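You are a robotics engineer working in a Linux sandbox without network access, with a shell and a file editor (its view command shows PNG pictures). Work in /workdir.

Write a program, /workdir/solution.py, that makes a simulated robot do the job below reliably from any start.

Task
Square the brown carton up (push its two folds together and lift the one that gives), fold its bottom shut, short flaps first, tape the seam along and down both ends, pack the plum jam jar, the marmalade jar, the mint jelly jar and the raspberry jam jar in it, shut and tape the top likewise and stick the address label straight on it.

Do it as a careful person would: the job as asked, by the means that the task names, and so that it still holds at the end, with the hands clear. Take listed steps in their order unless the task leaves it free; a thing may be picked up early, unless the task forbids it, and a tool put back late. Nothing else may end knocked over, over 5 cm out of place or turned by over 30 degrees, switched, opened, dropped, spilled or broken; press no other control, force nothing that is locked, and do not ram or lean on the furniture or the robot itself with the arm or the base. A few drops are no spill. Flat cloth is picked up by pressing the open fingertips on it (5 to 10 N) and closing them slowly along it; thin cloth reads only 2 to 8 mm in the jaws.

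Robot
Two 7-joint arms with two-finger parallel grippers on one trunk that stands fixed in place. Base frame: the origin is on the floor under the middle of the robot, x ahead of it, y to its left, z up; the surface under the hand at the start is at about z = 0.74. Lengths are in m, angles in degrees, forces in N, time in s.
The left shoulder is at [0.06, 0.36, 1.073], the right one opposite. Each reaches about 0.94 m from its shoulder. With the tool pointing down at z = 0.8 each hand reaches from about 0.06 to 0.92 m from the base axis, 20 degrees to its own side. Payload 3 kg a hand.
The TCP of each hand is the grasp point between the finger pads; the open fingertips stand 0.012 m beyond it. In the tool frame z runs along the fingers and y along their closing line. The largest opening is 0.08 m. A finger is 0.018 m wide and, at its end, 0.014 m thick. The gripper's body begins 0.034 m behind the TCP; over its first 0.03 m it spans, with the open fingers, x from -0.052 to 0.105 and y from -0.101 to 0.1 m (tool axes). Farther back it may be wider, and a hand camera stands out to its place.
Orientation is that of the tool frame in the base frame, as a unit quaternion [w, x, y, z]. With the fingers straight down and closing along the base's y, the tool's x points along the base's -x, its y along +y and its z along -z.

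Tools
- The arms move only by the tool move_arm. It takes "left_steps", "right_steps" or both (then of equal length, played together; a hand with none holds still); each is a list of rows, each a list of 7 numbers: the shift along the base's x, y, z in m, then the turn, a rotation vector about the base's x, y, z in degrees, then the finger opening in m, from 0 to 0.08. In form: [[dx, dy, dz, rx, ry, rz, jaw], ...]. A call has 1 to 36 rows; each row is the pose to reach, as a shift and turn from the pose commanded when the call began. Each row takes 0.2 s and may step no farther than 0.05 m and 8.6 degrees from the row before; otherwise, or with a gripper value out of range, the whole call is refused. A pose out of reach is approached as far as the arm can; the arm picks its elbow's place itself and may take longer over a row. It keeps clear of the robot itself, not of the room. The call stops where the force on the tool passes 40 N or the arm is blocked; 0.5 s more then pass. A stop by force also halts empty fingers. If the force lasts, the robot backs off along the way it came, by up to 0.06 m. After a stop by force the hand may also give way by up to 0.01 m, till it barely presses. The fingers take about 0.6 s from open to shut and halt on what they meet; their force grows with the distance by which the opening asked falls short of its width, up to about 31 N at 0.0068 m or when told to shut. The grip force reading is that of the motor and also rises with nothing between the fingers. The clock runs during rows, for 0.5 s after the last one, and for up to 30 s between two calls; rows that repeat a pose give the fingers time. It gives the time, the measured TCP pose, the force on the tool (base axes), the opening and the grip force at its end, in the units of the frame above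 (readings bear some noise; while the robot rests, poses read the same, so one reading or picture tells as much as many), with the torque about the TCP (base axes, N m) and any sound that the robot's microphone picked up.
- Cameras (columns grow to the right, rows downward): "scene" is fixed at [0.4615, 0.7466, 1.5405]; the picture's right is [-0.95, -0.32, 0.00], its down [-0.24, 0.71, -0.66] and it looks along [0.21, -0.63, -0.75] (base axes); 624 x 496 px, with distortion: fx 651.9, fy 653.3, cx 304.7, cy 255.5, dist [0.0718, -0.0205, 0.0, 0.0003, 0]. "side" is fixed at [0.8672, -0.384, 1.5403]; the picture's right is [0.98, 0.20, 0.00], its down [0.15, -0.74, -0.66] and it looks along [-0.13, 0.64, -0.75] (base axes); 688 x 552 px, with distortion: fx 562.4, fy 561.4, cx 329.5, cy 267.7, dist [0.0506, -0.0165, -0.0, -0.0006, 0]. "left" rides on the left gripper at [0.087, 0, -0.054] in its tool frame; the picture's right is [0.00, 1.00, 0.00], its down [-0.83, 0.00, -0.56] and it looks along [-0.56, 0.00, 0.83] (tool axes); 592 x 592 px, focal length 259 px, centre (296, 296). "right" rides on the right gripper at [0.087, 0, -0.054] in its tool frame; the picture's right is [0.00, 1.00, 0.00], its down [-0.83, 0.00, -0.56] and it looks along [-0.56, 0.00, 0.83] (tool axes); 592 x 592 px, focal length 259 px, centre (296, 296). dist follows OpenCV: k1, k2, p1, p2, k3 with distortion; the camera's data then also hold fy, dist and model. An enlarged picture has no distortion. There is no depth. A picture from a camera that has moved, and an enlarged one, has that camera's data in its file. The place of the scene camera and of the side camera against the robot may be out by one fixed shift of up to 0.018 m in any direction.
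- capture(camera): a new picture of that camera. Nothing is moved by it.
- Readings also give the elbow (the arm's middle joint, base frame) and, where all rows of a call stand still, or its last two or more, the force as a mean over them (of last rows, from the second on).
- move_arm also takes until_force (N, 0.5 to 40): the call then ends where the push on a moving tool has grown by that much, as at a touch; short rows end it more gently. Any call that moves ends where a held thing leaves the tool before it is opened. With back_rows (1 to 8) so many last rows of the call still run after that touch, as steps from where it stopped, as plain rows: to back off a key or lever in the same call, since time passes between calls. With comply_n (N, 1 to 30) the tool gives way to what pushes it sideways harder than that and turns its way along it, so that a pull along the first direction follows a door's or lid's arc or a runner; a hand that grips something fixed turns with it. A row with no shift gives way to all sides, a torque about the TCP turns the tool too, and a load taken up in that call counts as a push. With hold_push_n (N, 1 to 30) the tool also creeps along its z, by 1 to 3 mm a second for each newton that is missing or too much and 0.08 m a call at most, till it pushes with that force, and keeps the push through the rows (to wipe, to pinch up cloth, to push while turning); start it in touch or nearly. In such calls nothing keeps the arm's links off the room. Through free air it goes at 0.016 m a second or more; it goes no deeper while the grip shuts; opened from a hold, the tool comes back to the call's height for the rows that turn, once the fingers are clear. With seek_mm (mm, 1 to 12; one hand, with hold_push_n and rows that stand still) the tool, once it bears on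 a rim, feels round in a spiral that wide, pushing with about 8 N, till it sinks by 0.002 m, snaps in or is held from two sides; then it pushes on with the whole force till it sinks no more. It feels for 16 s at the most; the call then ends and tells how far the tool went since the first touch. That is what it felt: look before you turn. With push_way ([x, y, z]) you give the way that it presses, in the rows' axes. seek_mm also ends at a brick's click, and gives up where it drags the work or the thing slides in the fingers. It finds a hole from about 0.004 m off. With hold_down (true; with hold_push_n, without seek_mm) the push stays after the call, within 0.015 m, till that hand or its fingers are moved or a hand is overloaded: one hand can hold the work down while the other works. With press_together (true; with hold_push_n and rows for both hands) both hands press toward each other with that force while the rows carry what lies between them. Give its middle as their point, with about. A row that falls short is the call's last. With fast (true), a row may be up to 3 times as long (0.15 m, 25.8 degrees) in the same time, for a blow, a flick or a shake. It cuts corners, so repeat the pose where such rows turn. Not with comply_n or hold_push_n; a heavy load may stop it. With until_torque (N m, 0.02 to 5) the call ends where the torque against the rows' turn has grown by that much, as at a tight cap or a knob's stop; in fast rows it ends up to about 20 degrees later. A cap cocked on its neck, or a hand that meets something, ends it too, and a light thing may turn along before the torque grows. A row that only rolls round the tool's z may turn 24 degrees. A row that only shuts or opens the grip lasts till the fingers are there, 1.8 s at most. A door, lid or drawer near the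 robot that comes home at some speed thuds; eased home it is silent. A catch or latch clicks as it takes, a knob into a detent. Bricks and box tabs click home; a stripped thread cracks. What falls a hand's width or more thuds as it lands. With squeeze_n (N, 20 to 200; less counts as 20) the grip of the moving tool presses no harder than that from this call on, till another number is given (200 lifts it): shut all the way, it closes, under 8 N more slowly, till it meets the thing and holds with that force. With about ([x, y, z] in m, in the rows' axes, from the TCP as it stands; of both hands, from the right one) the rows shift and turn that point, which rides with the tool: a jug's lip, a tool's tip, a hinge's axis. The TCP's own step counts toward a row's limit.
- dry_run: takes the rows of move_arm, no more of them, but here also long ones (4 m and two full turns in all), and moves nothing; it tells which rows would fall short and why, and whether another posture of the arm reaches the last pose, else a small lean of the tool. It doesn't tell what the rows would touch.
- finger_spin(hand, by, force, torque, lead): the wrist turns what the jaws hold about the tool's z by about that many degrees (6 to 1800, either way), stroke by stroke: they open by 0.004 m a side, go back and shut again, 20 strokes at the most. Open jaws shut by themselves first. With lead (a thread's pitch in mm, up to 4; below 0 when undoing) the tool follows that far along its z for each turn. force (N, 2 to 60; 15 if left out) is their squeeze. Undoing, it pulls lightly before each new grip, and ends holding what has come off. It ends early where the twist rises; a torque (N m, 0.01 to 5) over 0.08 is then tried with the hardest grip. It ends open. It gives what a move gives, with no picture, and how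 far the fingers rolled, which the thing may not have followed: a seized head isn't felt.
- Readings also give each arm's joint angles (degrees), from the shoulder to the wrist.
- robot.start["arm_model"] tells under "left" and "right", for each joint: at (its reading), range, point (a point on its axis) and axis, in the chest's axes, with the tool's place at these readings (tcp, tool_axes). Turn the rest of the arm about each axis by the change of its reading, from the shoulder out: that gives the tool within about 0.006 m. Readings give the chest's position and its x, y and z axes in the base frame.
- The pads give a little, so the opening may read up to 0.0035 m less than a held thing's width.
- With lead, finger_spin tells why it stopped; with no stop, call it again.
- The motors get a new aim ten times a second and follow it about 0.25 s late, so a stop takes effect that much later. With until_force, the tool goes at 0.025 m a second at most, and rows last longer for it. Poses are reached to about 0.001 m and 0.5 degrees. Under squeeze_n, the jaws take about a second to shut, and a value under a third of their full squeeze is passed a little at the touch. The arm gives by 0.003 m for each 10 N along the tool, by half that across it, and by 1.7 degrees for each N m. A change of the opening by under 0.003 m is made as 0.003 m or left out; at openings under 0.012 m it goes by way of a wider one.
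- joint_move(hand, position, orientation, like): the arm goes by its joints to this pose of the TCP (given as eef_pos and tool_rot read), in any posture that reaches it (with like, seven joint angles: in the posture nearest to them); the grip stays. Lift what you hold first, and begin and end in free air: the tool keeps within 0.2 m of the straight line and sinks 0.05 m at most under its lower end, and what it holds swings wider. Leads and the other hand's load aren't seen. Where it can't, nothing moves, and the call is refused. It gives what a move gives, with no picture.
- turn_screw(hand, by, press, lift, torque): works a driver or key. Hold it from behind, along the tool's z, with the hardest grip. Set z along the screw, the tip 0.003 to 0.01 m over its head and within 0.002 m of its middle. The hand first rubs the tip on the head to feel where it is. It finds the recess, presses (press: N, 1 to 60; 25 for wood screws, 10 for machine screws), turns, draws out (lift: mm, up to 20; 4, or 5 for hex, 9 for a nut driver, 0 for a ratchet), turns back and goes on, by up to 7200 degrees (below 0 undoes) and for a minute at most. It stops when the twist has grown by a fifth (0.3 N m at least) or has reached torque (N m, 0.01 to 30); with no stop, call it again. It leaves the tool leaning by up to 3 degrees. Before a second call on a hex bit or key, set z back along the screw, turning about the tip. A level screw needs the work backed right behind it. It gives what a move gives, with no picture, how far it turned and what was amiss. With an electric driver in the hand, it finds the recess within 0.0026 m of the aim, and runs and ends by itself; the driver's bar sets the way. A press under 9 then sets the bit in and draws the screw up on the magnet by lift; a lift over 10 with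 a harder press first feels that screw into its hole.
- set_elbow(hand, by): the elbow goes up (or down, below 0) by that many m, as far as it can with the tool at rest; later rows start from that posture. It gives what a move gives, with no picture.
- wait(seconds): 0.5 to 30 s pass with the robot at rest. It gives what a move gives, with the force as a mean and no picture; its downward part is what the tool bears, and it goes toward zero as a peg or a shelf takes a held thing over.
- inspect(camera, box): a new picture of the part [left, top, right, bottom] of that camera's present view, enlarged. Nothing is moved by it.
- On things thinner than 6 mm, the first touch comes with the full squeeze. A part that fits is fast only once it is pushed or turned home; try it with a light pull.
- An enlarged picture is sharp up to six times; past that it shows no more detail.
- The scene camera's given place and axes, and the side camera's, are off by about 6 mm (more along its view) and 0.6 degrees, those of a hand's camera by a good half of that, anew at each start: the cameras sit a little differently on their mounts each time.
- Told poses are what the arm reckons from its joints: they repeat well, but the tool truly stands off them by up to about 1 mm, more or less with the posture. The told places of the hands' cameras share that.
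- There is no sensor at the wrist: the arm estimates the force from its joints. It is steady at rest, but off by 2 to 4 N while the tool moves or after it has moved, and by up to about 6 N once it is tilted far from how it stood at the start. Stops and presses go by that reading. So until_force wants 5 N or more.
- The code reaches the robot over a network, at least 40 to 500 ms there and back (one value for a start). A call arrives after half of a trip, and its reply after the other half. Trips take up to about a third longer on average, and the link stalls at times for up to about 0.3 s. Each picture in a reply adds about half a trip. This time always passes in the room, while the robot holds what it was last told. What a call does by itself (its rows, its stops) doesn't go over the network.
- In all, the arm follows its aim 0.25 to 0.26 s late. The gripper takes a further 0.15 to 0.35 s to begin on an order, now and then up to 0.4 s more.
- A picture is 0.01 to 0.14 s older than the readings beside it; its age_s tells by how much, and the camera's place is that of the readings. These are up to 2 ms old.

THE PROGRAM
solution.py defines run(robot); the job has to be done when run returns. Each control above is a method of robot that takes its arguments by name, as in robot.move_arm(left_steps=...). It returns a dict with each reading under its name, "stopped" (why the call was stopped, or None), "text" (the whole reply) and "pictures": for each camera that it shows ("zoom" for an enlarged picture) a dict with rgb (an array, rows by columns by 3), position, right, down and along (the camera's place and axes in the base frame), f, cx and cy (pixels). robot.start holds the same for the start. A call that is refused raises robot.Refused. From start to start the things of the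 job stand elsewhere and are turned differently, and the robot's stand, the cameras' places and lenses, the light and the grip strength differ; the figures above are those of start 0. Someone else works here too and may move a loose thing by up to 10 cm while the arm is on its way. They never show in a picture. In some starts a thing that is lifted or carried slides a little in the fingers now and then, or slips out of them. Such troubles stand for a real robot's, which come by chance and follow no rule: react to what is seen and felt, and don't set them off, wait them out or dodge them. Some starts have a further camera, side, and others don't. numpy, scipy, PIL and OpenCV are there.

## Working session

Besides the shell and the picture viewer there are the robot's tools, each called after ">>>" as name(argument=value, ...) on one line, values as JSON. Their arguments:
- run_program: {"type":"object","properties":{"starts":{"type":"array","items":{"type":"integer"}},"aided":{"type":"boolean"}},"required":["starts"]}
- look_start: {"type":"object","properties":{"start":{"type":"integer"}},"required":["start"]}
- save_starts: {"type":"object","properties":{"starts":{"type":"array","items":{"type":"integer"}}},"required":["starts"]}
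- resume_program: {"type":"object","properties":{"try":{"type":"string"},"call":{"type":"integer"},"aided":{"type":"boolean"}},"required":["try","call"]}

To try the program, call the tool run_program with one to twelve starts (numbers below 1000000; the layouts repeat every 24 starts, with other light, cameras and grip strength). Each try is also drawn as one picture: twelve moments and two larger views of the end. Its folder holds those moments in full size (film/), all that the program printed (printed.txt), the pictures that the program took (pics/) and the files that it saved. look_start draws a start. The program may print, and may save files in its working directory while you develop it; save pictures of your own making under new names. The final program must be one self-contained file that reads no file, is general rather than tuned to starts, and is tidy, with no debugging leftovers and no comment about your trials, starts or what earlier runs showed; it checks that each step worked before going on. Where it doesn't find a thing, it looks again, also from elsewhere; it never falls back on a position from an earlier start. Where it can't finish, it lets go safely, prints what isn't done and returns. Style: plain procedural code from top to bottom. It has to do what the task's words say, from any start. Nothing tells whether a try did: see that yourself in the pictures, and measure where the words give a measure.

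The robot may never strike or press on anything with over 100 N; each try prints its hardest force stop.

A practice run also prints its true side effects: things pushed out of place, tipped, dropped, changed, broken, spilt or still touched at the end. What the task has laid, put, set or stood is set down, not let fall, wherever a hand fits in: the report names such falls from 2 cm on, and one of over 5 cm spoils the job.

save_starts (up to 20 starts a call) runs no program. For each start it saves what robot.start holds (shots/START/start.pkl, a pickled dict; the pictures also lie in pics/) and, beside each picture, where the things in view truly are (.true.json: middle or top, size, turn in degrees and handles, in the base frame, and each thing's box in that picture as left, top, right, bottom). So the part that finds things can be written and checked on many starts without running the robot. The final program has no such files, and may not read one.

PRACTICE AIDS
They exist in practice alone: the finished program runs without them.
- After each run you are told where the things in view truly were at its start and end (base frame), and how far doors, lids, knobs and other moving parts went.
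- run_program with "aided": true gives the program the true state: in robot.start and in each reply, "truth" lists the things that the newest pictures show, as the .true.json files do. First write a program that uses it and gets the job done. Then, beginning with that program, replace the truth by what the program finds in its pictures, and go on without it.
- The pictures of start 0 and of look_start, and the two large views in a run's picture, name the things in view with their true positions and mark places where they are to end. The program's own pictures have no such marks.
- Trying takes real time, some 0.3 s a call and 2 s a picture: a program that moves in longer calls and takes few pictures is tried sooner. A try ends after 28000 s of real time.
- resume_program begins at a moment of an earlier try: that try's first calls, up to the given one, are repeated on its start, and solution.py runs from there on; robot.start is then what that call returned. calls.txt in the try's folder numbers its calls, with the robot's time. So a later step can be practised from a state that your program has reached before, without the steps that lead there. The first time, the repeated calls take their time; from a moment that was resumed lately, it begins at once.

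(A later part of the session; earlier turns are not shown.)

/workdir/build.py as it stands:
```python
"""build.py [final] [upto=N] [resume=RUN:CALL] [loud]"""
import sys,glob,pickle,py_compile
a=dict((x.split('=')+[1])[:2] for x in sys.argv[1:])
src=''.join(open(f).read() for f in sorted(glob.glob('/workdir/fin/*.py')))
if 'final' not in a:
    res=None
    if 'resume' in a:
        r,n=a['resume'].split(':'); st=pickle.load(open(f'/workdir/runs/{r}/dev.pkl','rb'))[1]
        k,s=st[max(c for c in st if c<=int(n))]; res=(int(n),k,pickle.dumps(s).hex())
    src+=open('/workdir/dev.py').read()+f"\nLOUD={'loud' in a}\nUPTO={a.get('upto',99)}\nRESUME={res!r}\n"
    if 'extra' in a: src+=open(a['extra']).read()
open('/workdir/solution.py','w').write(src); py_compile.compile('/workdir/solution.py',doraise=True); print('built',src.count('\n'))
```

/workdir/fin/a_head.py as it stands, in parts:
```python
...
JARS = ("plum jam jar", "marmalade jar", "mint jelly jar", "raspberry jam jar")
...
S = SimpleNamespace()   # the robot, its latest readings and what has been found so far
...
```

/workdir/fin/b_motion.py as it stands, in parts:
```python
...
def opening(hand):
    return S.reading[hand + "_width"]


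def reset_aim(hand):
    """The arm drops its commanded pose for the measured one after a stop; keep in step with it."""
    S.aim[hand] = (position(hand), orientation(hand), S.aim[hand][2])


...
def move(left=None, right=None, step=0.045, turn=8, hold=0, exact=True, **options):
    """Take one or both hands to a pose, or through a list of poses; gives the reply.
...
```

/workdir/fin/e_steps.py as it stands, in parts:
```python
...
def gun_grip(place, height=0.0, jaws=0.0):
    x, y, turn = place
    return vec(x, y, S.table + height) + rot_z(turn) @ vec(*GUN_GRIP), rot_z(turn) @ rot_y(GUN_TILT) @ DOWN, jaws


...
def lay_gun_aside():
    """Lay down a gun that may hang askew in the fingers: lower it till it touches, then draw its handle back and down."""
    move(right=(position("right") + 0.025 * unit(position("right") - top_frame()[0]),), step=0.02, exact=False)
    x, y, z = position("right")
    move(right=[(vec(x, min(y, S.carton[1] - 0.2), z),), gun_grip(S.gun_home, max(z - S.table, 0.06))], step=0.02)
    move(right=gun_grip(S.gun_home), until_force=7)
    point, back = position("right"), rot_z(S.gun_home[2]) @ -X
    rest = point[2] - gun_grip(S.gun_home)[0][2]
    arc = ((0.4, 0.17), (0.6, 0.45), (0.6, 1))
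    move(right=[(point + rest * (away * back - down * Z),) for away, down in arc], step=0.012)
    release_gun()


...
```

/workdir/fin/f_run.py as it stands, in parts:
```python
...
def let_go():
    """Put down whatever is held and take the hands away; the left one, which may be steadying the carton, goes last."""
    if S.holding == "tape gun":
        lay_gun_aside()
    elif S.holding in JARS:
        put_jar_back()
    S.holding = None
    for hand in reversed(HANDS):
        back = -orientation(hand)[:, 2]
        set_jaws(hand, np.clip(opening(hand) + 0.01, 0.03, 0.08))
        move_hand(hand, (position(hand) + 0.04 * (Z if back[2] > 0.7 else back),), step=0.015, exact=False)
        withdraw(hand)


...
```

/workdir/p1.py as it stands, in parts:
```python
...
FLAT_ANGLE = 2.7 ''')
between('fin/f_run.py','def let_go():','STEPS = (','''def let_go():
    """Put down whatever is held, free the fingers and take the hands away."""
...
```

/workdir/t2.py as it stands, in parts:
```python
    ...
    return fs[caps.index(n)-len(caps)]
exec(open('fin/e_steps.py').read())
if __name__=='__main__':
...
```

>>> run_program(starts=[57,58,59,60,61,63,64,65], aided=false)

```text
start 57: the program ran to its end; ended at 920 s after 395 calls; force stops 0; side effects: none; picture: runs/112_start57/film.png
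truly, at the start (base frame, m): brown carton middle [0.722, 0.077, 0.742], turned -115.0 degrees; plum jam jar middle [0.604, 0.278, 0.773], turned -78.0 degrees; brown carton inside top [0.684, 0.095, 0.813], turned -115.0 degrees; marmalade jar middle [0.603, 0.444, 0.773], turned -76.0 degrees; mint jelly jar middle [0.722, 0.281, 0.773], turned -62.0 degrees; raspberry jam jar middle [0.689, 0.403, 0.773], turned -38.0 degrees; address label middle [0.832, 0.362, 0.815], turned -112.0 degrees; brown carton back bottom flap middle [0.587, -0.015, 0.751], turned to 0.0 degrees (shut 90.0, open 0.0); brown carton right bottom flap middle [0.578, -0.044, 0.744], turned to -0.0 degrees (shut 90.0, open 0.0); brown carton back wall middle [0.663, -0.05, 0.751], turned to 178.0 degrees (shut 90.0, open 0.0); brown carton right wall middle [0.65, -0.077, 0.744], turned to 2.0 degrees (shut 90.0, open 0.0); brown carton front bottom flap middle [0.646, 0.112, 0.742], turned to 0.0 degrees (shut 90.0, open 0.0); brown carton right top flap middle [0.723, -0.111, 0.744], turned to -0.0 degrees (shut 90.0, open 0.0); brown carton back top flap middle [0.739, -0.085, 0.751], turned to 0.0 degrees (shut 90.0, open 0.0); brown carton left bottom flap middle [0.662, 0.138, 0.748], turned to 0.0 degrees (shut 90.0, open 0.0); pressing block middle [0.28, 0.64, 0.758], turned 0.0 degrees
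truly, at the end (base frame, m): brown carton middle [0.65, 0.099, 0.79], turned -9.0 degrees; plum jam jar middle [0.687, -0.012, 0.781], turned -76.0 degrees; brown carton inside top [0.639, 0.028, 0.748], turned -9.0 degrees; marmalade jar middle [0.59, 0.003, 0.781], turned -75.0 degrees; mint jelly jar middle [0.695, 0.053, 0.781], turned -40.0 degrees; raspberry jam jar middle [0.6, 0.067, 0.781], turned -17.0 degrees; address label middle [0.649, 0.063, 0.84], turned -98.0 degrees; pressing block middle [0.28, 0.64, 0.758], turned 0.0 degrees
truly, parts that move: brown carton back bottom flap turns from 90 (shut) to 0 (open) degrees: 0 at the start, -88.8 to 90.3 on the way, 90 at the end; brown carton right bottom flap turns from 90 (shut) to 0 (open) degrees: -0 at the start, -0.3 to 111.4 on the way, 89.7 at the end; brown carton back wall turns from 90 (shut) to 0 (open) degrees: 178 at the start, 46.6 to 178 on the way, 92.7 at the end; brown carton right wall turns from 90 (shut) to 0 (open) degrees: 2 at the start, 2 to 133.4 on the way, 87.3 at the end; brown carton front bottom flap turns from 90 (shut) to 0 (open) degrees: 0 at the start, -88.5 to 90.4 on the way, 90 at the end; brown carton right top flap turns from 90 (shut) to 0 (open) degrees: -0 at the start, -101.7 to 99.9 on the way, 89.9 at the end; brown carton back top flap turns from 90 (shut) to 0 (open) degrees: 0 at the start, -89.3 to 90.4 on the way, 90.2 at the end; brown carton left bottom flap turns from 90 (shut) to 0 (open) degrees: 0 at the start, 0 to 111.7 on the way, 89.7 at the end

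start 58: the program ran to its end; ended at 1037 s after 436 calls; force stops 0; side effects: none; picture: runs/112_start58/film.png
truly, at the start (base frame, m): brown carton middle [0.659, 0.077, 0.742], turned -56.0 degrees; plum jam jar middle [0.609, 0.312, 0.773], turned -84.0 degrees; brown carton inside top [0.624, 0.054, 0.813], turned -56.0 degrees; marmalade jar middle [0.601, 0.403, 0.773], turned -83.0 degrees; mint jelly jar middle [0.688, 0.307, 0.773], turned -77.0 degrees; raspberry jam jar middle [0.713, 0.408, 0.773], turned -69.0 degrees; address label middle [0.824, 0.33, 0.815], turned -58.0 degrees; brown carton back bottom flap middle [0.669, -0.085, 0.751], turned to 0.0 degrees (shut 90.0, open 0.0); brown carton front bottom flap middle [0.59, 0.03, 0.742], turned to 0.0 degrees (shut 90.0, open 0.0); brown carton left bottom flap middle [0.576, 0.057, 0.748], turned to 0.0 degrees (shut 90.0, open 0.0); brown carton back wall middle [0.738, -0.038, 0.751], turned to 178.0 degrees (shut 90.0, open 0.0); brown carton right bottom flap middle [0.689, -0.108, 0.744], turned to -0.0 degrees (shut 90.0, open 0.0); brown carton left wall middle [0.642, 0.102, 0.748], turned to 2.0 degrees (shut 90.0, open 0.0); brown carton right wall middle [0.755, -0.063, 0.744], turned to 2.0 degrees (shut 90.0, open 0.0); brown carton back top flap middle [0.807, 0.009, 0.751], turned to 0.0 degrees (shut 90.0, open 0.0); brown carton left top flap middle [0.708, 0.147, 0.748], turned to 0.0 degrees (shut 90.0, open 0.0)
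truly, at the end (base frame, m): brown carton middle [0.643, 0.115, 0.79], turned -7.0 degrees; plum jam jar middle [0.683, 0.007, 0.781], turned -131.0 degrees; brown carton inside top [0.634, 0.044, 0.748], turned -7.0 degrees; marmalade jar middle [0.586, 0.02, 0.781], turned -80.0 degrees; mint jelly jar middle [0.69, 0.067, 0.781], turned -53.0 degrees; raspberry jam jar middle [0.595, 0.08, 0.781], turned -46.0 degrees; address label middle [0.645, 0.077, 0.84], turned -97.0 degrees; pressing block middle [0.28, 0.64, 0.758], turned 0.0 degrees
truly, parts that move: brown carton back bottom flap turns from 90 (shut) to 0 (open) degrees: 0 at the start, -89 to 90.3 on the way, 90 at the end; brown carton front bottom flap turns from 90 (shut) to 0 (open) degrees: 0 at the start, -89.7 to 90.4 on the way, 90 at the end; brown carton left bottom flap turns from 90 (shut) to 0 (open) degrees: 0 at the start, 0 to 112.6 on the way, 89.7 at the end; brown carton back wall turns from 90 (shut) to 0 (open) degrees: 178 at the start, 46.4 to 178 on the way, 92.8 at the end; brown carton right bottom flap turns from 90 (shut) to 0 (open) degrees: -0 at the start, -0.6 to 111.3 on the way, 89.7 at the end; brown carton left wall turns from 90 (shut) to 0 (open) degrees: 2 at the start, 2 to 133.6 on the way, 87.2 at the end; brown carton right wall turns from 90 (shut) to 0 (open) degrees: 2 at the start, 2 to 133.6 on the way, 87.2 at the end; brown carton back top flap turns from 90 (shut) to 0 (open) degrees: 0 at the start, -88.4 to 90.4 on the way, 90.2 at the end
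Trouble while taping the top: stopped in row 5 (right hand): the held thing left the tool; the commanded pose is now the measured one.

start 59: the program ran to its end; ended at 975 s after 450 calls; force stops 2, the hardest at 50 N; side effects: none; picture: runs/112_start59/film.png
truly, at the start (base frame, m): brown carton middle [0.691, 0.069, 0.742], turned -103.0 degrees; plum jam jar middle [0.622, 0.31, 0.773], turned -87.0 degrees; brown carton inside top [0.65, 0.078, 0.813], turned -103.0 degrees; marmalade jar middle [0.605, 0.454, 0.773], turned -76.0 degrees; mint jelly jar middle [0.712, 0.299, 0.773], turned -109.0 degrees; raspberry jam jar middle [0.694, 0.428, 0.773], turned -69.0 degrees; address label middle [0.848, 0.343, 0.815], turned -104.0 degrees; brown carton back bottom flap middle [0.578, -0.049, 0.751], turned to 0.0 degrees (shut 90.0, open 0.0); brown carton right bottom flap middle [0.575, -0.079, 0.744], turned to -0.0 degrees (shut 90.0, open 0.0); brown carton back wall middle [0.66, -0.068, 0.751], turned to 178.0 degrees (shut 90.0, open 0.0); brown carton right wall middle [0.653, -0.097, 0.744], turned to 2.0 degrees (shut 90.0, open 0.0); brown carton front bottom flap middle [0.61, 0.088, 0.742], turned to 0.0 degrees (shut 90.0, open 0.0); brown carton left bottom flap middle [0.62, 0.116, 0.748], turned to 0.0 degrees (shut 90.0, open 0.0); brown carton back top flap middle [0.742, -0.087, 0.751], turned to 0.0 degrees (shut 90.0, open 0.0); brown carton right top flap middle [0.731, -0.115, 0.744], turned to -0.0 degrees (shut 90.0, open 0.0); brown carton left wall middle [0.698, 0.098, 0.748], turned to 2.0 degrees (shut 90.0, open 0.0)
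truly, at the end (base frame, m): brown carton middle [0.656, 0.115, 0.79], turned -8.0 degrees; plum jam jar middle [0.692, 0.005, 0.781], turned -88.0 degrees; brown carton inside top [0.646, 0.044, 0.748], turned -8.0 degrees; marmalade jar middle [0.595, 0.018, 0.781], turned -93.0 degrees; mint jelly jar middle [0.7, 0.066, 0.781], turned -87.0 degrees; raspberry jam jar middle [0.604, 0.08, 0.781], turned -46.0 degrees; address label middle [0.654, 0.075, 0.84], turned -98.0 degrees; pressing block middle [0.28, 0.64, 0.758], turned 0.0 degrees
truly, parts that move: brown carton back bottom flap turns from 90 (shut) to 0 (open) degrees: 0 at the start, -88.6 to 90.3 on the way, 90 at the end; brown carton right bottom flap turns from 90 (shut) to 0 (open) degrees: -0 at the start, -0.5 to 111.8 on the way, 89.7 at the end; brown carton back wall turns from 90 (shut) to 0 (open) degrees: 178 at the start, 46.2 to 178 on the way, 91.3 at the end; brown carton right wall turns from 90 (shut) to 0 (open) degrees: 2 at the start, 2 to 133.8 on the way, 88.7 at the end; brown carton front bottom flap turns from 90 (shut) to 0 (open) degrees: 0 at the start, -89.8 to 90.4 on the way, 90 at the end; brown carton left bottom flap turns from 90 (shut) to 0 (open) degrees: 0 at the start, 0 to 112.1 on the way, 89.7 at the end; brown carton back top flap turns from 90 (shut) to 0 (open) degrees: 0 at the start, -88.6 to 90.4 on the way, 90.2 at the end; brown carton right top flap turns from 90 (shut) to 0 (open) degrees: -0 at the start, -102.5 to 100 on the way, 89.9 at the end
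Trouble while taping the bottom: stopped in row 26 (right hand): the force on the tool passed its limit at 40 N (the readings are from after the stop); the commanded pose is now the measured one.
Trouble while taping the bottom: stopped in row 5 (right hand): the force on the tool passed its limit at 50 N (the readings are from after the stop); the commanded pose is now the measured one.
Trouble while packing the jars: the plum jam jar was missed.

start 60: the program ran to its end; ended at 1042 s after 399 calls; force stops 0; side effects: none; picture: runs/112_start60/film.png
truly, at the start (base frame, m): brown carton middle [0.692, 0.126, 0.742], turned -83.0 degrees; plum jam jar middle [0.614, 0.334, 0.773], turned -90.0 degrees; brown carton inside top [0.65, 0.121, 0.813], turned -83.0 degrees; marmalade jar middle [0.614, 0.409, 0.773], turned -84.0 degrees; mint jelly jar middle [0.692, 0.286, 0.773], turned -104.0 degrees; raspberry jam jar middle [0.73, 0.366, 0.773], turned -75.0 degrees; address label middle [0.865, 0.36, 0.815], turned -103.0 degrees; brown carton back bottom flap middle [0.626, -0.023, 0.751], turned to 0.0 degrees (shut 90.0, open 0.0); brown carton front bottom flap middle [0.609, 0.116, 0.742], turned to 0.0 degrees (shut 90.0, open 0.0); brown carton left bottom flap middle [0.609, 0.146, 0.748], turned to 0.0 degrees (shut 90.0, open 0.0); brown carton right bottom flap middle [0.633, -0.053, 0.744], turned to -0.0 degrees (shut 90.0, open 0.0); brown carton back wall middle [0.709, -0.013, 0.751], turned to 178.0 degrees (shut 90.0, open 0.0); brown carton left wall middle [0.688, 0.156, 0.748], turned to 2.0 degrees (shut 90.0, open 0.0); brown carton right wall middle [0.713, -0.043, 0.744], turned to 2.0 degrees (shut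 90.0, open 0.0); pressing block middle [0.28, 0.64, 0.758], turned 0.0 degrees; brown carton back top flap middle [0.792, -0.003, 0.751], turned to 0.0 degrees (shut 90.0, open 0.0)
truly, at the end (base frame, m): brown carton middle [0.651, 0.114, 0.79], turned -7.0 degrees; plum jam jar middle [0.691, 0.007, 0.781], turned -96.0 degrees; brown carton inside top [0.642, 0.043, 0.748], turned -7.0 degrees; marmalade jar middle [0.597, 0.019, 0.781], turned -81.0 degrees; mint jelly jar middle [0.697, 0.069, 0.781], turned -80.0 degrees; raspberry jam jar middle [0.603, 0.08, 0.781], turned -51.0 degrees; address label middle [0.651, 0.076, 0.84], turned -97.0 degrees
truly, parts that move: brown carton back bottom flap turns from 90 (shut) to 0 (open) degrees: 0 at the start, -89.2 to 90.3 on the way, 90 at the end; brown carton front bottom flap turns from 90 (shut) to 0 (open) degrees: 0 at the start, -89.1 to 90.4 on the way, 90 at the end; brown carton left bottom flap turns from 90 (shut) to 0 (open) degrees: 0 at the start, -0.1 to 111.9 on the way, 89.7 at the end; brown carton right bottom flap turns from 90 (shut) to 0 (open) degrees: -0 at the start, -0.7 to 111.6 on the way, 89.7 at the end; brown carton back wall turns from 90 (shut) to 0 (open) degrees: 178 at the start, 45.9 to 178 on the way, 92.7 at the end; brown carton left wall turns from 90 (shut) to 0 (open) degrees: 2 at the start, 2 to 134.1 on the way, 87.3 at the end; brown carton right wall turns from 90 (shut) to 0 (open) degrees: 2 at the start, 2 to 134.1 on the way, 87.3 at the end; brown carton back top flap turns from 90 (shut) to 0 (open) degrees: 0 at the start, -89.2 to 90.4 on the way, 90.2 at the end

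start 61: the program ran to its end; ended at 940 s after 404 calls; force stops 0; side effects: none; picture: runs/112_start61/film.png
truly, at the start (base frame, m): brown carton middle [0.699, 0.12, 0.742], turned -93.0 degrees; plum jam jar middle [0.592, 0.283, 0.773], turned -108.0 degrees; brown carton inside top [0.656, 0.122, 0.813], turned -93.0 degrees; marmalade jar middle [0.61, 0.427, 0.773], turned -96.0 degrees; mint jelly jar middle [0.68, 0.285, 0.773], turned -90.0 degrees; raspberry jam jar middle [0.707, 0.442, 0.773], turned -62.0 degrees; address label middle [0.818, 0.339, 0.815], turned -73.0 degrees; brown carton back bottom flap middle [0.608, -0.016, 0.751], turned to 0.0 degrees (shut 90.0, open 0.0); brown carton right bottom flap middle [0.611, -0.046, 0.744], turned to -0.0 degrees (shut 90.0, open 0.0); brown carton back wall middle [0.692, -0.02, 0.751], turned to 178.0 degrees (shut 90.0, open 0.0); brown carton front bottom flap middle [0.615, 0.124, 0.742], turned to 0.0 degrees (shut 90.0, open 0.0); brown carton right wall middle [0.691, -0.05, 0.744], turned to 2.0 degrees (shut 90.0, open 0.0); pressing block middle [0.28, 0.64, 0.758], turned 0.0 degrees; brown carton left bottom flap middle [0.62, 0.154, 0.748], turned to 0.0 degrees (shut 90.0, open 0.0); brown carton left wall middle [0.7, 0.15, 0.748], turned to 2.0 degrees (shut 90.0, open 0.0); label feeder middle [0.849, 0.349, 0.777], turned -73.0 degrees
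truly, at the end (base frame, m): brown carton middle [0.643, 0.106, 0.79], turned -7.0 degrees; plum jam jar middle [0.681, -0.001, 0.781], turned -153.0 degrees; brown carton inside top [0.634, 0.035, 0.748], turned -7.0 degrees; marmalade jar middle [0.586, 0.01, 0.781], turned -91.0 degrees; mint jelly jar middle [0.688, 0.063, 0.781], turned -56.0 degrees; raspberry jam jar middle [0.593, 0.076, 0.781], turned -38.0 degrees; address label middle [0.642, 0.069, 0.84], turned -97.0 degrees; pressing block middle [0.28, 0.64, 0.758], turned 0.0 degrees
truly, parts that move: brown carton back bottom flap turns from 90 (shut) to 0 (open) degrees: 0 at the start, -89 to 90.3 on the way, 90 at the end; brown carton right bottom flap turns from 90 (shut) to 0 (open) degrees: -0 at the start, -0.2 to 111.3 on the way, 89.7 at the end; brown carton back wall turns from 90 (shut) to 0 (open) degrees: 178 at the start, 46.2 to 178 on the way, 92.7 at the end; brown carton front bottom flap turns from 90 (shut) to 0 (open) degrees: 0 at the start, -89 to 90.4 on the way, 90 at the end; brown carton right wall turns from 90 (shut) to 0 (open) degrees: 2 at the start, 2 to 133.8 on the way, 87.3 at the end; brown carton left bottom flap turns from 90 (shut) to 0 (open) degrees: 0 at the start, -0.1 to 111.3 on the way, 89.7 at the end; brown carton left wall turns from 90 (shut) to 0 (open) degrees: 2 at the start, 2 to 133.8 on the way, 87.3 at the end; brown carton left top flap turns from 90 (shut) to 0 (open) degrees: 0 at the start, -93.3 to 99.2 on the way, 89.9 at the end

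start 63: the program ran to its end; ended at 858 s after 397 calls; force stops 0; side effects: none; picture: runs/112_start63/film.png
truly, at the start (base frame, m): brown carton middle [0.655, 0.083, 0.742], turned -68.0 degrees; plum jam jar middle [0.609, 0.301, 0.773], turned -117.0 degrees; brown carton inside top [0.616, 0.068, 0.813], turned -68.0 degrees; marmalade jar middle [0.609, 0.454, 0.773], turned -72.0 degrees; mint jelly jar middle [0.719, 0.313, 0.773], turned -111.0 degrees; raspberry jam jar middle [0.718, 0.403, 0.773], turned -80.0 degrees; address label middle [0.865, 0.344, 0.815], turned -98.0 degrees; brown carton front bottom flap middle [0.577, 0.052, 0.742], turned to 0.0 degrees (shut 90.0, open 0.0); brown carton left bottom flap middle [0.569, 0.082, 0.748], turned to 0.0 degrees (shut 90.0, open 0.0); brown carton back bottom flap middle [0.629, -0.078, 0.751], turned to 0.0 degrees (shut 90.0, open 0.0); brown carton right bottom flap middle [0.644, -0.104, 0.744], turned to -0.0 degrees (shut 90.0, open 0.0); brown carton left wall middle [0.644, 0.111, 0.748], turned to 2.0 degrees (shut 90.0, open 0.0); brown carton back wall middle [0.707, -0.047, 0.751], turned to 178.0 degrees (shut 90.0, open 0.0); pressing block middle [0.28, 0.64, 0.758], turned 0.0 degrees
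truly, at the end (base frame, m): brown carton middle [0.64, 0.119, 0.79], turned -6.0 degrees; plum jam jar middle [0.679, 0.01, 0.781], turned -112.0 degrees; brown carton inside top [0.632, 0.047, 0.748], turned -6.0 degrees; marmalade jar middle [0.585, 0.02, 0.781], turned -67.0 degrees; mint jelly jar middle [0.685, 0.074, 0.781], turned -86.0 degrees; raspberry jam jar middle [0.591, 0.084, 0.781], turned -55.0 degrees; address label middle [0.64, 0.081, 0.84], turned -96.0 degrees; pressing block middle [0.28, 0.64, 0.758], turned 0.0 degrees
truly, parts that move: brown carton front bottom flap turns from 90 (shut) to 0 (open) degrees: 0 at the start, -88.8 to 90.4 on the way, 90 at the end; brown carton left bottom flap turns from 90 (shut) to 0 (open) degrees: 0 at the start, 0 to 111.2 on the way, 89.7 at the end; brown carton back bottom flap turns from 90 (shut) to 0 (open) degrees: 0 at the start, -90 to 90.3 on the way, 90 at the end; brown carton right bottom flap turns from 90 (shut) to 0 (open) degrees: -0 at the start, -0.1 to 111.1 on the way, 89.7 at the end; brown carton left wall turns from 90 (shut) to 0 (open) degrees: 2 at the start, 2 to 134.3 on the way, 87.2 at the end; brown carton back wall turns from 90 (shut) to 0 (open) degrees: 178 at the start, 45.7 to 178 on the way, 92.8 at the end; brown carton left top flap turns from 90 (shut) to 0 (open) degrees: 0 at the start, -92.3 to 99.2 on the way, 89.9 at the end; brown carton front top flap turns from 90 (shut) to 0 (open) degrees: 0 at the start, -88.9 to 90.3 on the way, 90.2 at the end

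start 64: the program ran to its end; ended at 852 s after 401 calls; force stops 0; side effects: none; picture: runs/112_start64/film.png
truly, at the start (base frame, m): brown carton middle [0.75, 0.111, 0.742], turned -89.0 degrees; plum jam jar middle [0.594, 0.303, 0.773], turned -87.0 degrees; brown carton inside top [0.708, 0.11, 0.813], turned -89.0 degrees; marmalade jar middle [0.587, 0.43, 0.773], turned -85.0 degrees; mint jelly jar middle [0.715, 0.307, 0.773], turned -76.0 degrees; raspberry jam jar middle [0.68, 0.439, 0.773], turned -77.0 degrees; address label middle [0.837, 0.393, 0.815], turned -93.0 degrees; brown carton back bottom flap middle [0.668, -0.03, 0.751], turned to 0.0 degrees (shut 90.0, open 0.0); brown carton right bottom flap middle [0.672, -0.06, 0.744], turned to -0.0 degrees (shut 90.0, open 0.0); brown carton front bottom flap middle [0.666, 0.109, 0.742], turned to 0.0 degrees (shut 90.0, open 0.0); brown carton back wall middle [0.752, -0.029, 0.751], turned to 178.0 degrees (shut 90.0, open 0.0); brown carton left bottom flap middle [0.67, 0.14, 0.748], turned to 0.0 degrees (shut 90.0, open 0.0); brown carton right wall middle [0.752, -0.06, 0.744], turned to 2.0 degrees (shut 90.0, open 0.0); pressing block middle [0.28, 0.64, 0.758], turned 0.0 degrees; brown carton left wall middle [0.75, 0.141, 0.748], turned to 2.0 degrees (shut 90.0, open 0.0); red tape gun middle [0.737, -0.275, 0.769], turned 0.0 degrees
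truly, at the end (base frame, m): brown carton middle [0.655, 0.111, 0.79], turned -9.0 degrees; plum jam jar middle [0.69, 0.001, 0.781], turned -89.0 degrees; brown carton inside top [0.644, 0.04, 0.748], turned -9.0 degrees; marmalade jar middle [0.597, 0.015, 0.781], turned -123.0 degrees; mint jelly jar middle [0.699, 0.061, 0.781], turned -54.0 degrees; raspberry jam jar middle [0.606, 0.076, 0.781], turned -56.0 degrees; address label middle [0.654, 0.072, 0.84], turned -98.0 degrees
truly, parts that move: brown carton back bottom flap turns from 90 (shut) to 0 (open) degrees: 0 at the start, -90.4 to 90.3 on the way, 90 at the end; brown carton right bottom flap turns from 90 (shut) to 0 (open) degrees: -0 at the start, -0.2 to 110.1 on the way, 89.7 at the end; brown carton front bottom flap turns from 90 (shut) to 0 (open) degrees: 0 at the start, -88.3 to 90.4 on the way, 90 at the end; brown carton back wall turns from 90 (shut) to 0 (open) degrees: 178 at the start, 45.8 to 178 on the way, 92.8 at the end; brown carton left bottom flap turns from 90 (shut) to 0 (open) degrees: 0 at the start, 0 to 112.1 on the way, 89.7 at the end; brown carton right wall turns from 90 (shut) to 0 (open) degrees: 2 at the start, 2 to 134.2 on the way, 87.2 at the end; brown carton left wall turns from 90 (shut) to 0 (open) degrees: 2 at the start, 2 to 134.2 on the way, 87.2 at the end; brown carton left top flap turns from 90 (shut) to 0 (open) degrees: 0 at the start, -95.2 to 100 on the way, 89.9 at the end

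start 65: the program ran to its end; ended at 923 s after 404 calls; force stops 0; side effects: none; picture: runs/112_start65/film.png
truly, at the start (base frame, m): brown carton middle [0.74, 0.12, 0.742], turned -90.0 degrees; plum jam jar middle [0.615, 0.32, 0.773], turned -100.0 degrees; brown carton inside top [0.698, 0.12, 0.813], turned -90.0 degrees; marmalade jar middle [0.615, 0.405, 0.773], turned -88.0 degrees; mint jelly jar middle [0.7, 0.32, 0.773], turned -76.0 degrees; raspberry jam jar middle [0.7, 0.405, 0.773], turned -64.0 degrees; address label middle [0.808, 0.37, 0.815], turned -90.0 degrees; brown carton back bottom flap middle [0.656, -0.02, 0.751], turned to 0.0 degrees (shut 90.0, open 0.0); brown carton right bottom flap middle [0.66, -0.05, 0.744], turned to -0.0 degrees (shut 90.0, open 0.0); brown carton back wall middle [0.74, -0.02, 0.751], turned to 178.0 degrees (shut 90.0, open 0.0); brown carton right wall middle [0.74, -0.05, 0.744], turned to 2.0 degrees (shut 90.0, open 0.0); brown carton front bottom flap middle [0.656, 0.12, 0.742], turned to 0.0 degrees (shut 90.0, open 0.0); brown carton left bottom flap middle [0.66, 0.15, 0.748], turned to 0.0 degrees (shut 90.0, open 0.0); brown carton left wall middle [0.74, 0.15, 0.748], turned to 2.0 degrees (shut 90.0, open 0.0); brown carton back top flap middle [0.824, -0.02, 0.751], turned to 0.0 degrees (shut 90.0, open 0.0); brown carton right top flap middle [0.82, -0.05, 0.744], turned to -0.0 degrees (shut 90.0, open 0.0)
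truly, at the end (base frame, m): brown carton middle [0.641, 0.119, 0.79], turned -4.0 degrees; plum jam jar middle [0.686, 0.013, 0.781], turned -143.0 degrees; brown carton inside top [0.635, 0.048, 0.748], turned -4.0 degrees; marmalade jar middle [0.588, 0.019, 0.781], turned -132.0 degrees; mint jelly jar middle [0.689, 0.074, 0.781], turned -49.0 degrees; raspberry jam jar middle [0.593, 0.083, 0.781], turned -38.0 degrees; address label middle [0.639, 0.081, 0.84], turned -94.0 degrees
truly, parts that move: brown carton back bottom flap turns from 90 (shut) to 0 (open) degrees: 0 at the start, -89.6 to 90.3 on the way, 90 at the end; brown carton right bottom flap turns from 90 (shut) to 0 (open) degrees: -0 at the start, -0.4 to 111.8 on the way, 89.7 at the end; brown carton back wall turns from 90 (shut) to 0 (open) degrees: 178 at the start, 45.9 to 178 on the way, 92.7 at the end; brown carton right wall turns from 90 (shut) to 0 (open) degrees: 2 at the start, 2 to 134.1 on the way, 87.3 at the end; brown carton front bottom flap turns from 90 (shut) to 0 (open) degrees: 0 at the start, -90.6 to 90.4 on the way, 90 at the end; brown carton left bottom flap turns from 90 (shut) to 0 (open) degrees: 0 at the start, 0 to 112.8 on the way, 89.7 at the end; brown carton left wall turns from 90 (shut) to 0 (open) degrees: 2 at the start, 2 to 134.1 on the way, 87.3 at the end; brown carton back top flap turns from 90 (shut) to 0 (open) degrees: 0 at the start, -89.3 to 90.4 on the way, 90.2 at the end
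```

```bash
cd /workdir; python3 ver.py 112; sed -n '105,175p' runs/112_start59/calls.txt | tr '\n' ';' | sed 's/ s move_arm//g'; ls runs/112_start59/pics/*.png | xargs -n1 basename | sed -n '25,55p' | tr '\n' ' '
```

```text
105 233.3 s capture;106 233.5 s capture;107 235.7;108 237.6;109 238.8;110 244.8;111 246.0;112 248.3;113 250.4;114 257.3;115 265.9 s wait;116 268.6;117 270.8;118 272.5;119 274.1;120 274.2 s capture;121 274.4 s capture;122 275.8;123 279.0;124 283.1 s joint_move;125 284.7;126 287.8;127 290.8;128 291.0 s capture;129 293.6;130 295.8;131 302.5;132 302.6 s capture;133 308.1;134 308.3 s capture;135 310.1;136 312.7;137 318.6;138 325.0;139 326.6;140 327.5;141 331.4;142 333.7;143 339.4;144 341.0;145 342.3;146 344.6;147 346.5;148 347.5;149 348.8;150 350.7;151 352.6;152 354.4;153 356.7;154 357.9;155 359.4;156 361.1;157 362.6;158 363.9;159 365.3;160 366.6;161 369.3;162 369.4 s capture;163 369.7 s capture;164 371.1;165 372.3;166 372.5 s capture;167 372.7 s capture;168 377.0;169 380.3;170 380.4 s capture;171 386.3 s joint_move;172 387.4;173 387.6 s capture;174 391.4 s joint_move;175 393.0;095_left.png 096_right.png 105_left.png 106_right.png 118_left.png 119_right.png 131_left.png 132_right.png 149_left.png 150_right.png 158_right.png 163_right.png 165_right.png 196_left.png 197_right.png 200_left.png 201_right.png 205_right.png 208_right.png 211_right.png 213_right.png 217_right.png 224_right.png 237_left.png 238_right.png 249_left.png 250_right.png 259_left.png 260_right.png 277_left.png 278_right.png 
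```

View /workdir/v/a.png

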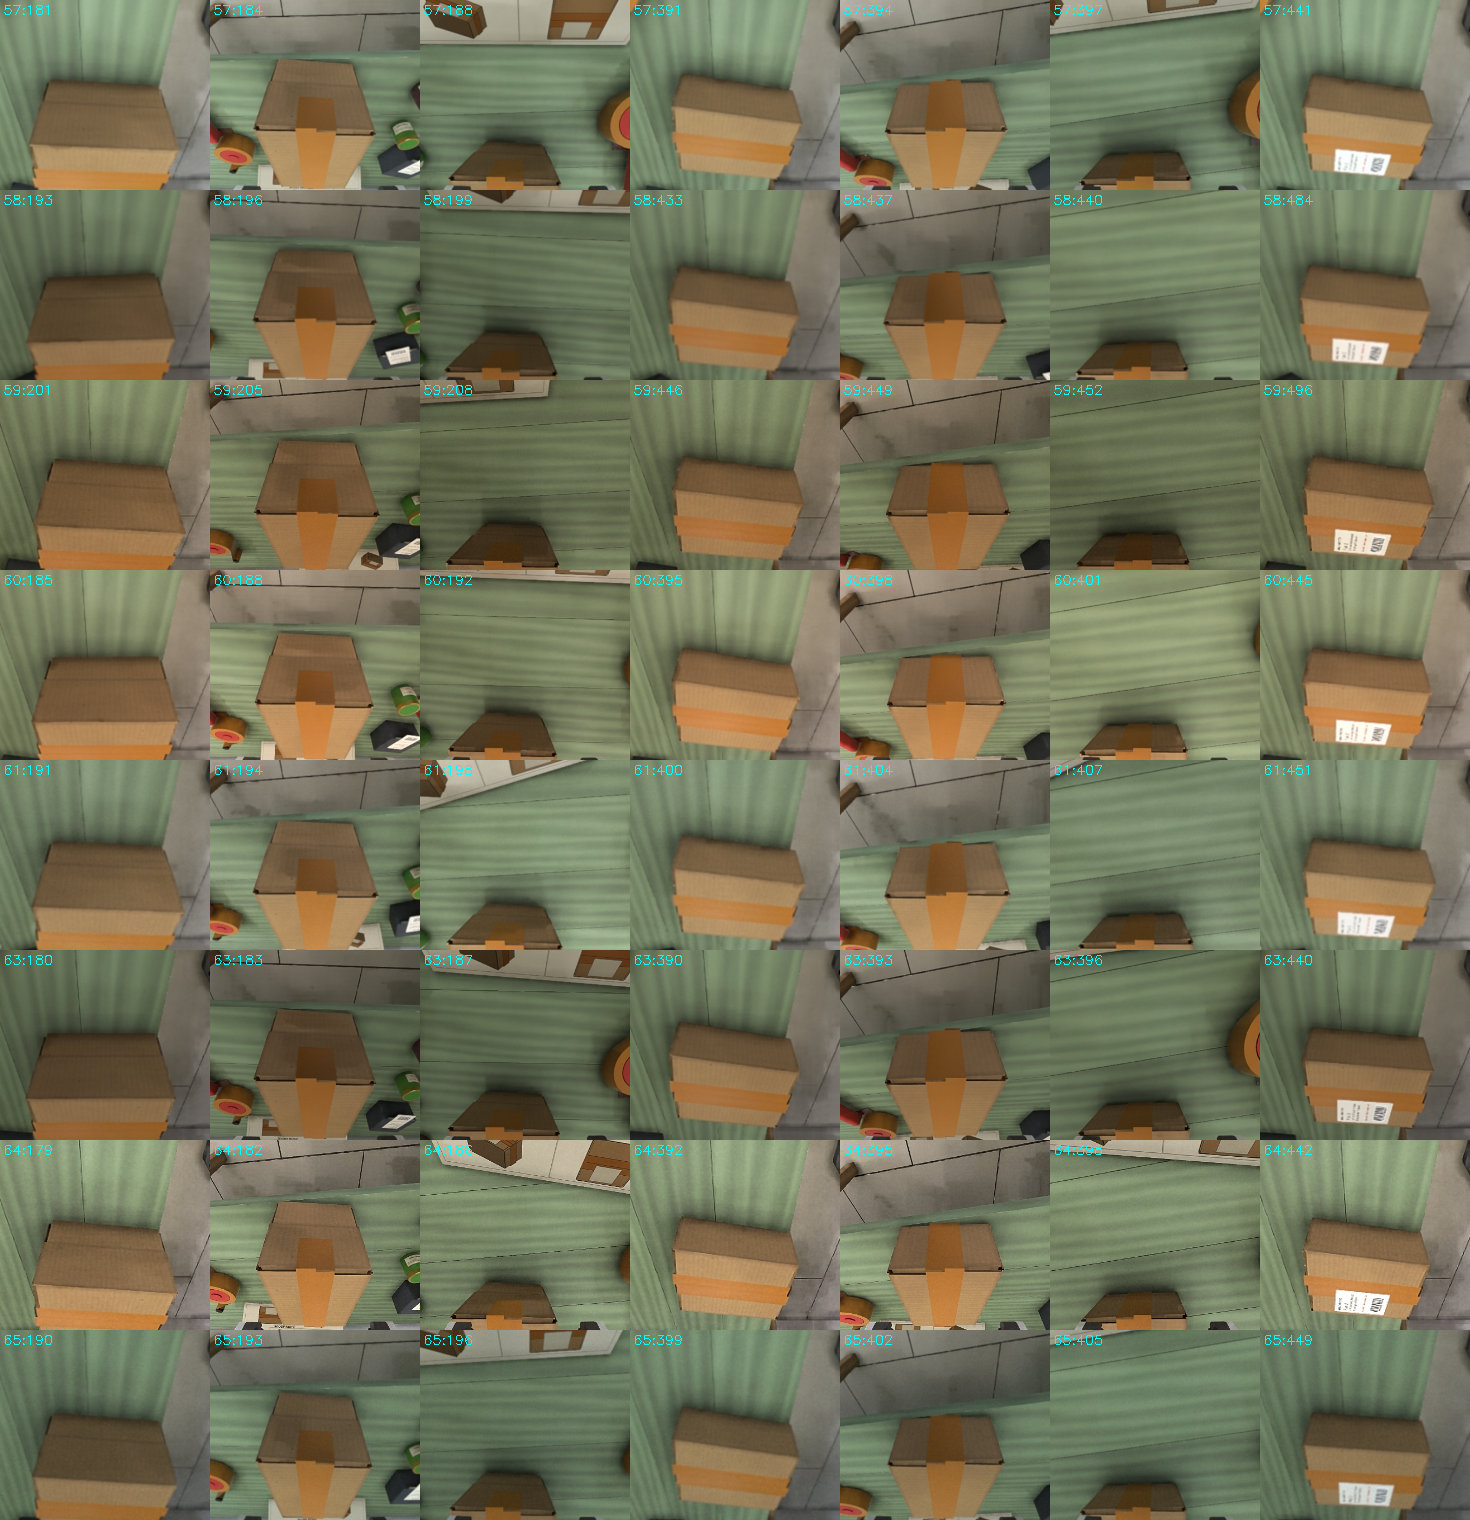

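```bash
cd /workdir && cat > solution.py <<'E'
def run(robot):
    print([l for l in robot.start["text"].split("\n") if l.startswith(("right_e", "right_t", "right_f", "right_w", "stop"))])
    for c in ("scene", "side", "right"):
        try:
            r = robot.capture(camera=c); print([(t["name"], t.get("centre"), t.get("yaw"), t.get("tilt")) for t in r.get("truth") or [] if "gun" in t["name"]])
        except robot.Refused: pass
E
ls runs/112_start59/film/
```

```text
00_0s.png
01_38s.png
02_68s.png
03_108s.png
04_175s.png
05_225s.png
06_319s.png
07_399s.png
08_555s.png
09_773s.png
10_861s.png
11_975s.png
```

>>> resume_program(try="112_start59", call=143, aided=true)

```text
start 59: the program ran to its end; ended at 340 s after 3 calls; force stops 1, the hardest at 40 N; side effects: jp carton front bottom is still touched; picture: runs/113_start59/film.png
truly, at the start (base frame, m): brown carton middle [0.691, 0.069, 0.742], turned -103.0 degrees; plum jam jar middle [0.622, 0.31, 0.773], turned -87.0 degrees; brown carton inside top [0.65, 0.078, 0.813], turned -103.0 degrees; marmalade jar middle [0.605, 0.454, 0.773], turned -76.0 degrees; mint jelly jar middle [0.712, 0.299, 0.773], turned -109.0 degrees; raspberry jam jar middle [0.694, 0.428, 0.773], turned -69.0 degrees; address label middle [0.848, 0.343, 0.815], turned -104.0 degrees; brown carton back bottom flap middle [0.578, -0.049, 0.751], turned to 0.0 degrees (shut 90.0, open 0.0); brown carton right bottom flap middle [0.575, -0.079, 0.744], turned to -0.0 degrees (shut 90.0, open 0.0); brown carton back wall middle [0.66, -0.068, 0.751], turned to 178.0 degrees (shut 90.0, open 0.0); brown carton right wall middle [0.653, -0.097, 0.744], turned to 2.0 degrees (shut 90.0, open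 0.0); brown carton front bottom flap middle [0.61, 0.088, 0.742], turned to 0.0 degrees (shut 90.0, open 0.0); brown carton left bottom flap middle [0.62, 0.116, 0.748], turned to 0.0 degrees (shut 90.0, open 0.0); brown carton back top flap middle [0.742, -0.087, 0.751], turned to 0.0 degrees (shut 90.0, open 0.0); brown carton right top flap middle [0.731, -0.115, 0.744], turned to -0.0 degrees (shut 90.0, open 0.0); brown carton left wall middle [0.698, 0.098, 0.748], turned to 2.0 degrees (shut 90.0, open 0.0)
truly, at the end (base frame, m): brown carton middle [0.659, 0.124, 0.859], turned 176.0 degrees; plum jam jar middle [0.622, 0.31, 0.773], turned -87.0 degrees; brown carton inside top [0.654, 0.053, 0.901], turned 176.0 degrees; marmalade jar middle [0.605, 0.454, 0.773], turned -76.0 degrees; mint jelly jar middle [0.712, 0.299, 0.773], turned -109.0 degrees; raspberry jam jar middle [0.694, 0.428, 0.773], turned -69.0 degrees; address label middle [0.848, 0.343, 0.815], turned -104.0 degrees; brown carton front bottom flap middle [0.656, 0.089, 0.907], turned to 90.3 degrees (shut 90.0, open 0.0); red tape gun middle [0.837, -0.28, 0.769], turned 12.0 degrees; brown carton right bottom flap middle [0.586, 0.057, 0.903], turned to 90.0 degrees (shut 90.0, open 0.0); brown carton left bottom flap middle [0.718, 0.049, 0.903], turned to 90.0 degrees (shut 90.0, open 0.0); brown carton back bottom flap middle [0.649, 0.017, 0.907], turned to 90.3 degrees (shut 90.0, open 0.0); brown carton right wall middle [0.551, 0.06, 0.859], turned to 88.7 degrees (shut 90.0, open 0.0); brown carton left wall middle [0.754, 0.046, 0.859], turned to 88.7 degrees (shut 90.0, open 0.0); brown carton back wall middle [0.646, -0.019, 0.859], turned to 91.3 degrees (shut 90.0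, open 0.0); brown carton front top flap middle [0.659, 0.125, 0.775], turned to -0.5 degrees (shut 90.0, open 0.0)
truly, parts that move: brown carton back bottom flap turns from 90 (shut) to 0 (open) degrees: 0 at the start, -88.6 to 90.3 on the way, 90.3 at the end; brown carton right bottom flap turns from 90 (shut) to 0 (open) degrees: -0 at the start, -0.5 to 111.8 on the way, 90 at the end; brown carton back wall turns from 90 (shut) to 0 (open) degrees: 178 at the start, 46.2 to 178 on the way, 91.3 at the end; brown carton right wall turns from 90 (shut) to 0 (open) degrees: 2 at the start, 2 to 133.8 on the way, 88.7 at the end; brown carton front bottom flap turns from 90 (shut) to 0 (open) degrees: 0 at the start, -89.8 to 90.4 on the way, 90.3 at the end; brown carton left bottom flap turns from 90 (shut) to 0 (open) degrees: 0 at the start, 0 to 112.1 on the way, 90 at the end; brown carton back top flap turns from 90 (shut) to 0 (open) degrees: 0 at the start, -1.3 to 1.2 on the way, 0.5 at the end; brown carton right top flap turns from 90 (shut) to 0 (open) degrees: -0 at the start, -0 to -0 on the way, 0 at the end
['right_eef_pos: [0.8197, -0.3317, 0.8001]', 'right_tool_rot: [0.157, -0.159, 0.974, 0.028]', 'right_force: [-0.5, 0.8, 4.3]', 'right_torque: [-0.13, 0.14, 0.0]', 'right_width: 0.0223', 'right_finger_force: 0.0', 'right_elbow: [0.3578, -0.3229, 1.2019]', 'stops so far: 1, the hardest at 40 N', 'stopped in row 26 (right hand): the force on the tool passed its limit at 40 N (the readings are from after the stop); the commanded pose is now the measured one']
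[('red tape gun', [0.837, -0.281, 0.769], 13.0, 0)]
[('red tape gun', [0.837, -0.28, 0.769], 12.0, 0)]
[('red tape gun', [0.837, -0.28, 0.769], 12.0, 0)]
```

```bash
cd /workdir && python3 - <<'E'
def sub(p,a,b):
    s=open(p).read(); assert s.count(a)==1,(p,a,s.count(a)); open(p,'w').write(s.replace(a,b))
sub('fin/b_motion.py','''def reset_aim(hand):''','''def gripping(hand):
    return S.reading[hand + "_finger_force"] > 5 and opening(hand) > 0.01


def reset_aim(hand):''')
sub('fin/f_run.py','''    if S.holding == "tape gun":
        lay_gun_aside()
    elif S.holding in JARS:
''','''    if S.holding == "tape gun" and gripping("right"):
        lay_gun_aside()
    elif S.holding in JARS and gripping("left"):
''')
sub('fin/e_steps.py',"    move(right=gun_grip(S.gun_home), until_force=7)","    move(right=gun_grip(S.gun_home), step=0.003, until_force=7)")
E
python3 build.py final; cp solution.py v/final_114.py
```

```text
built 1821
```

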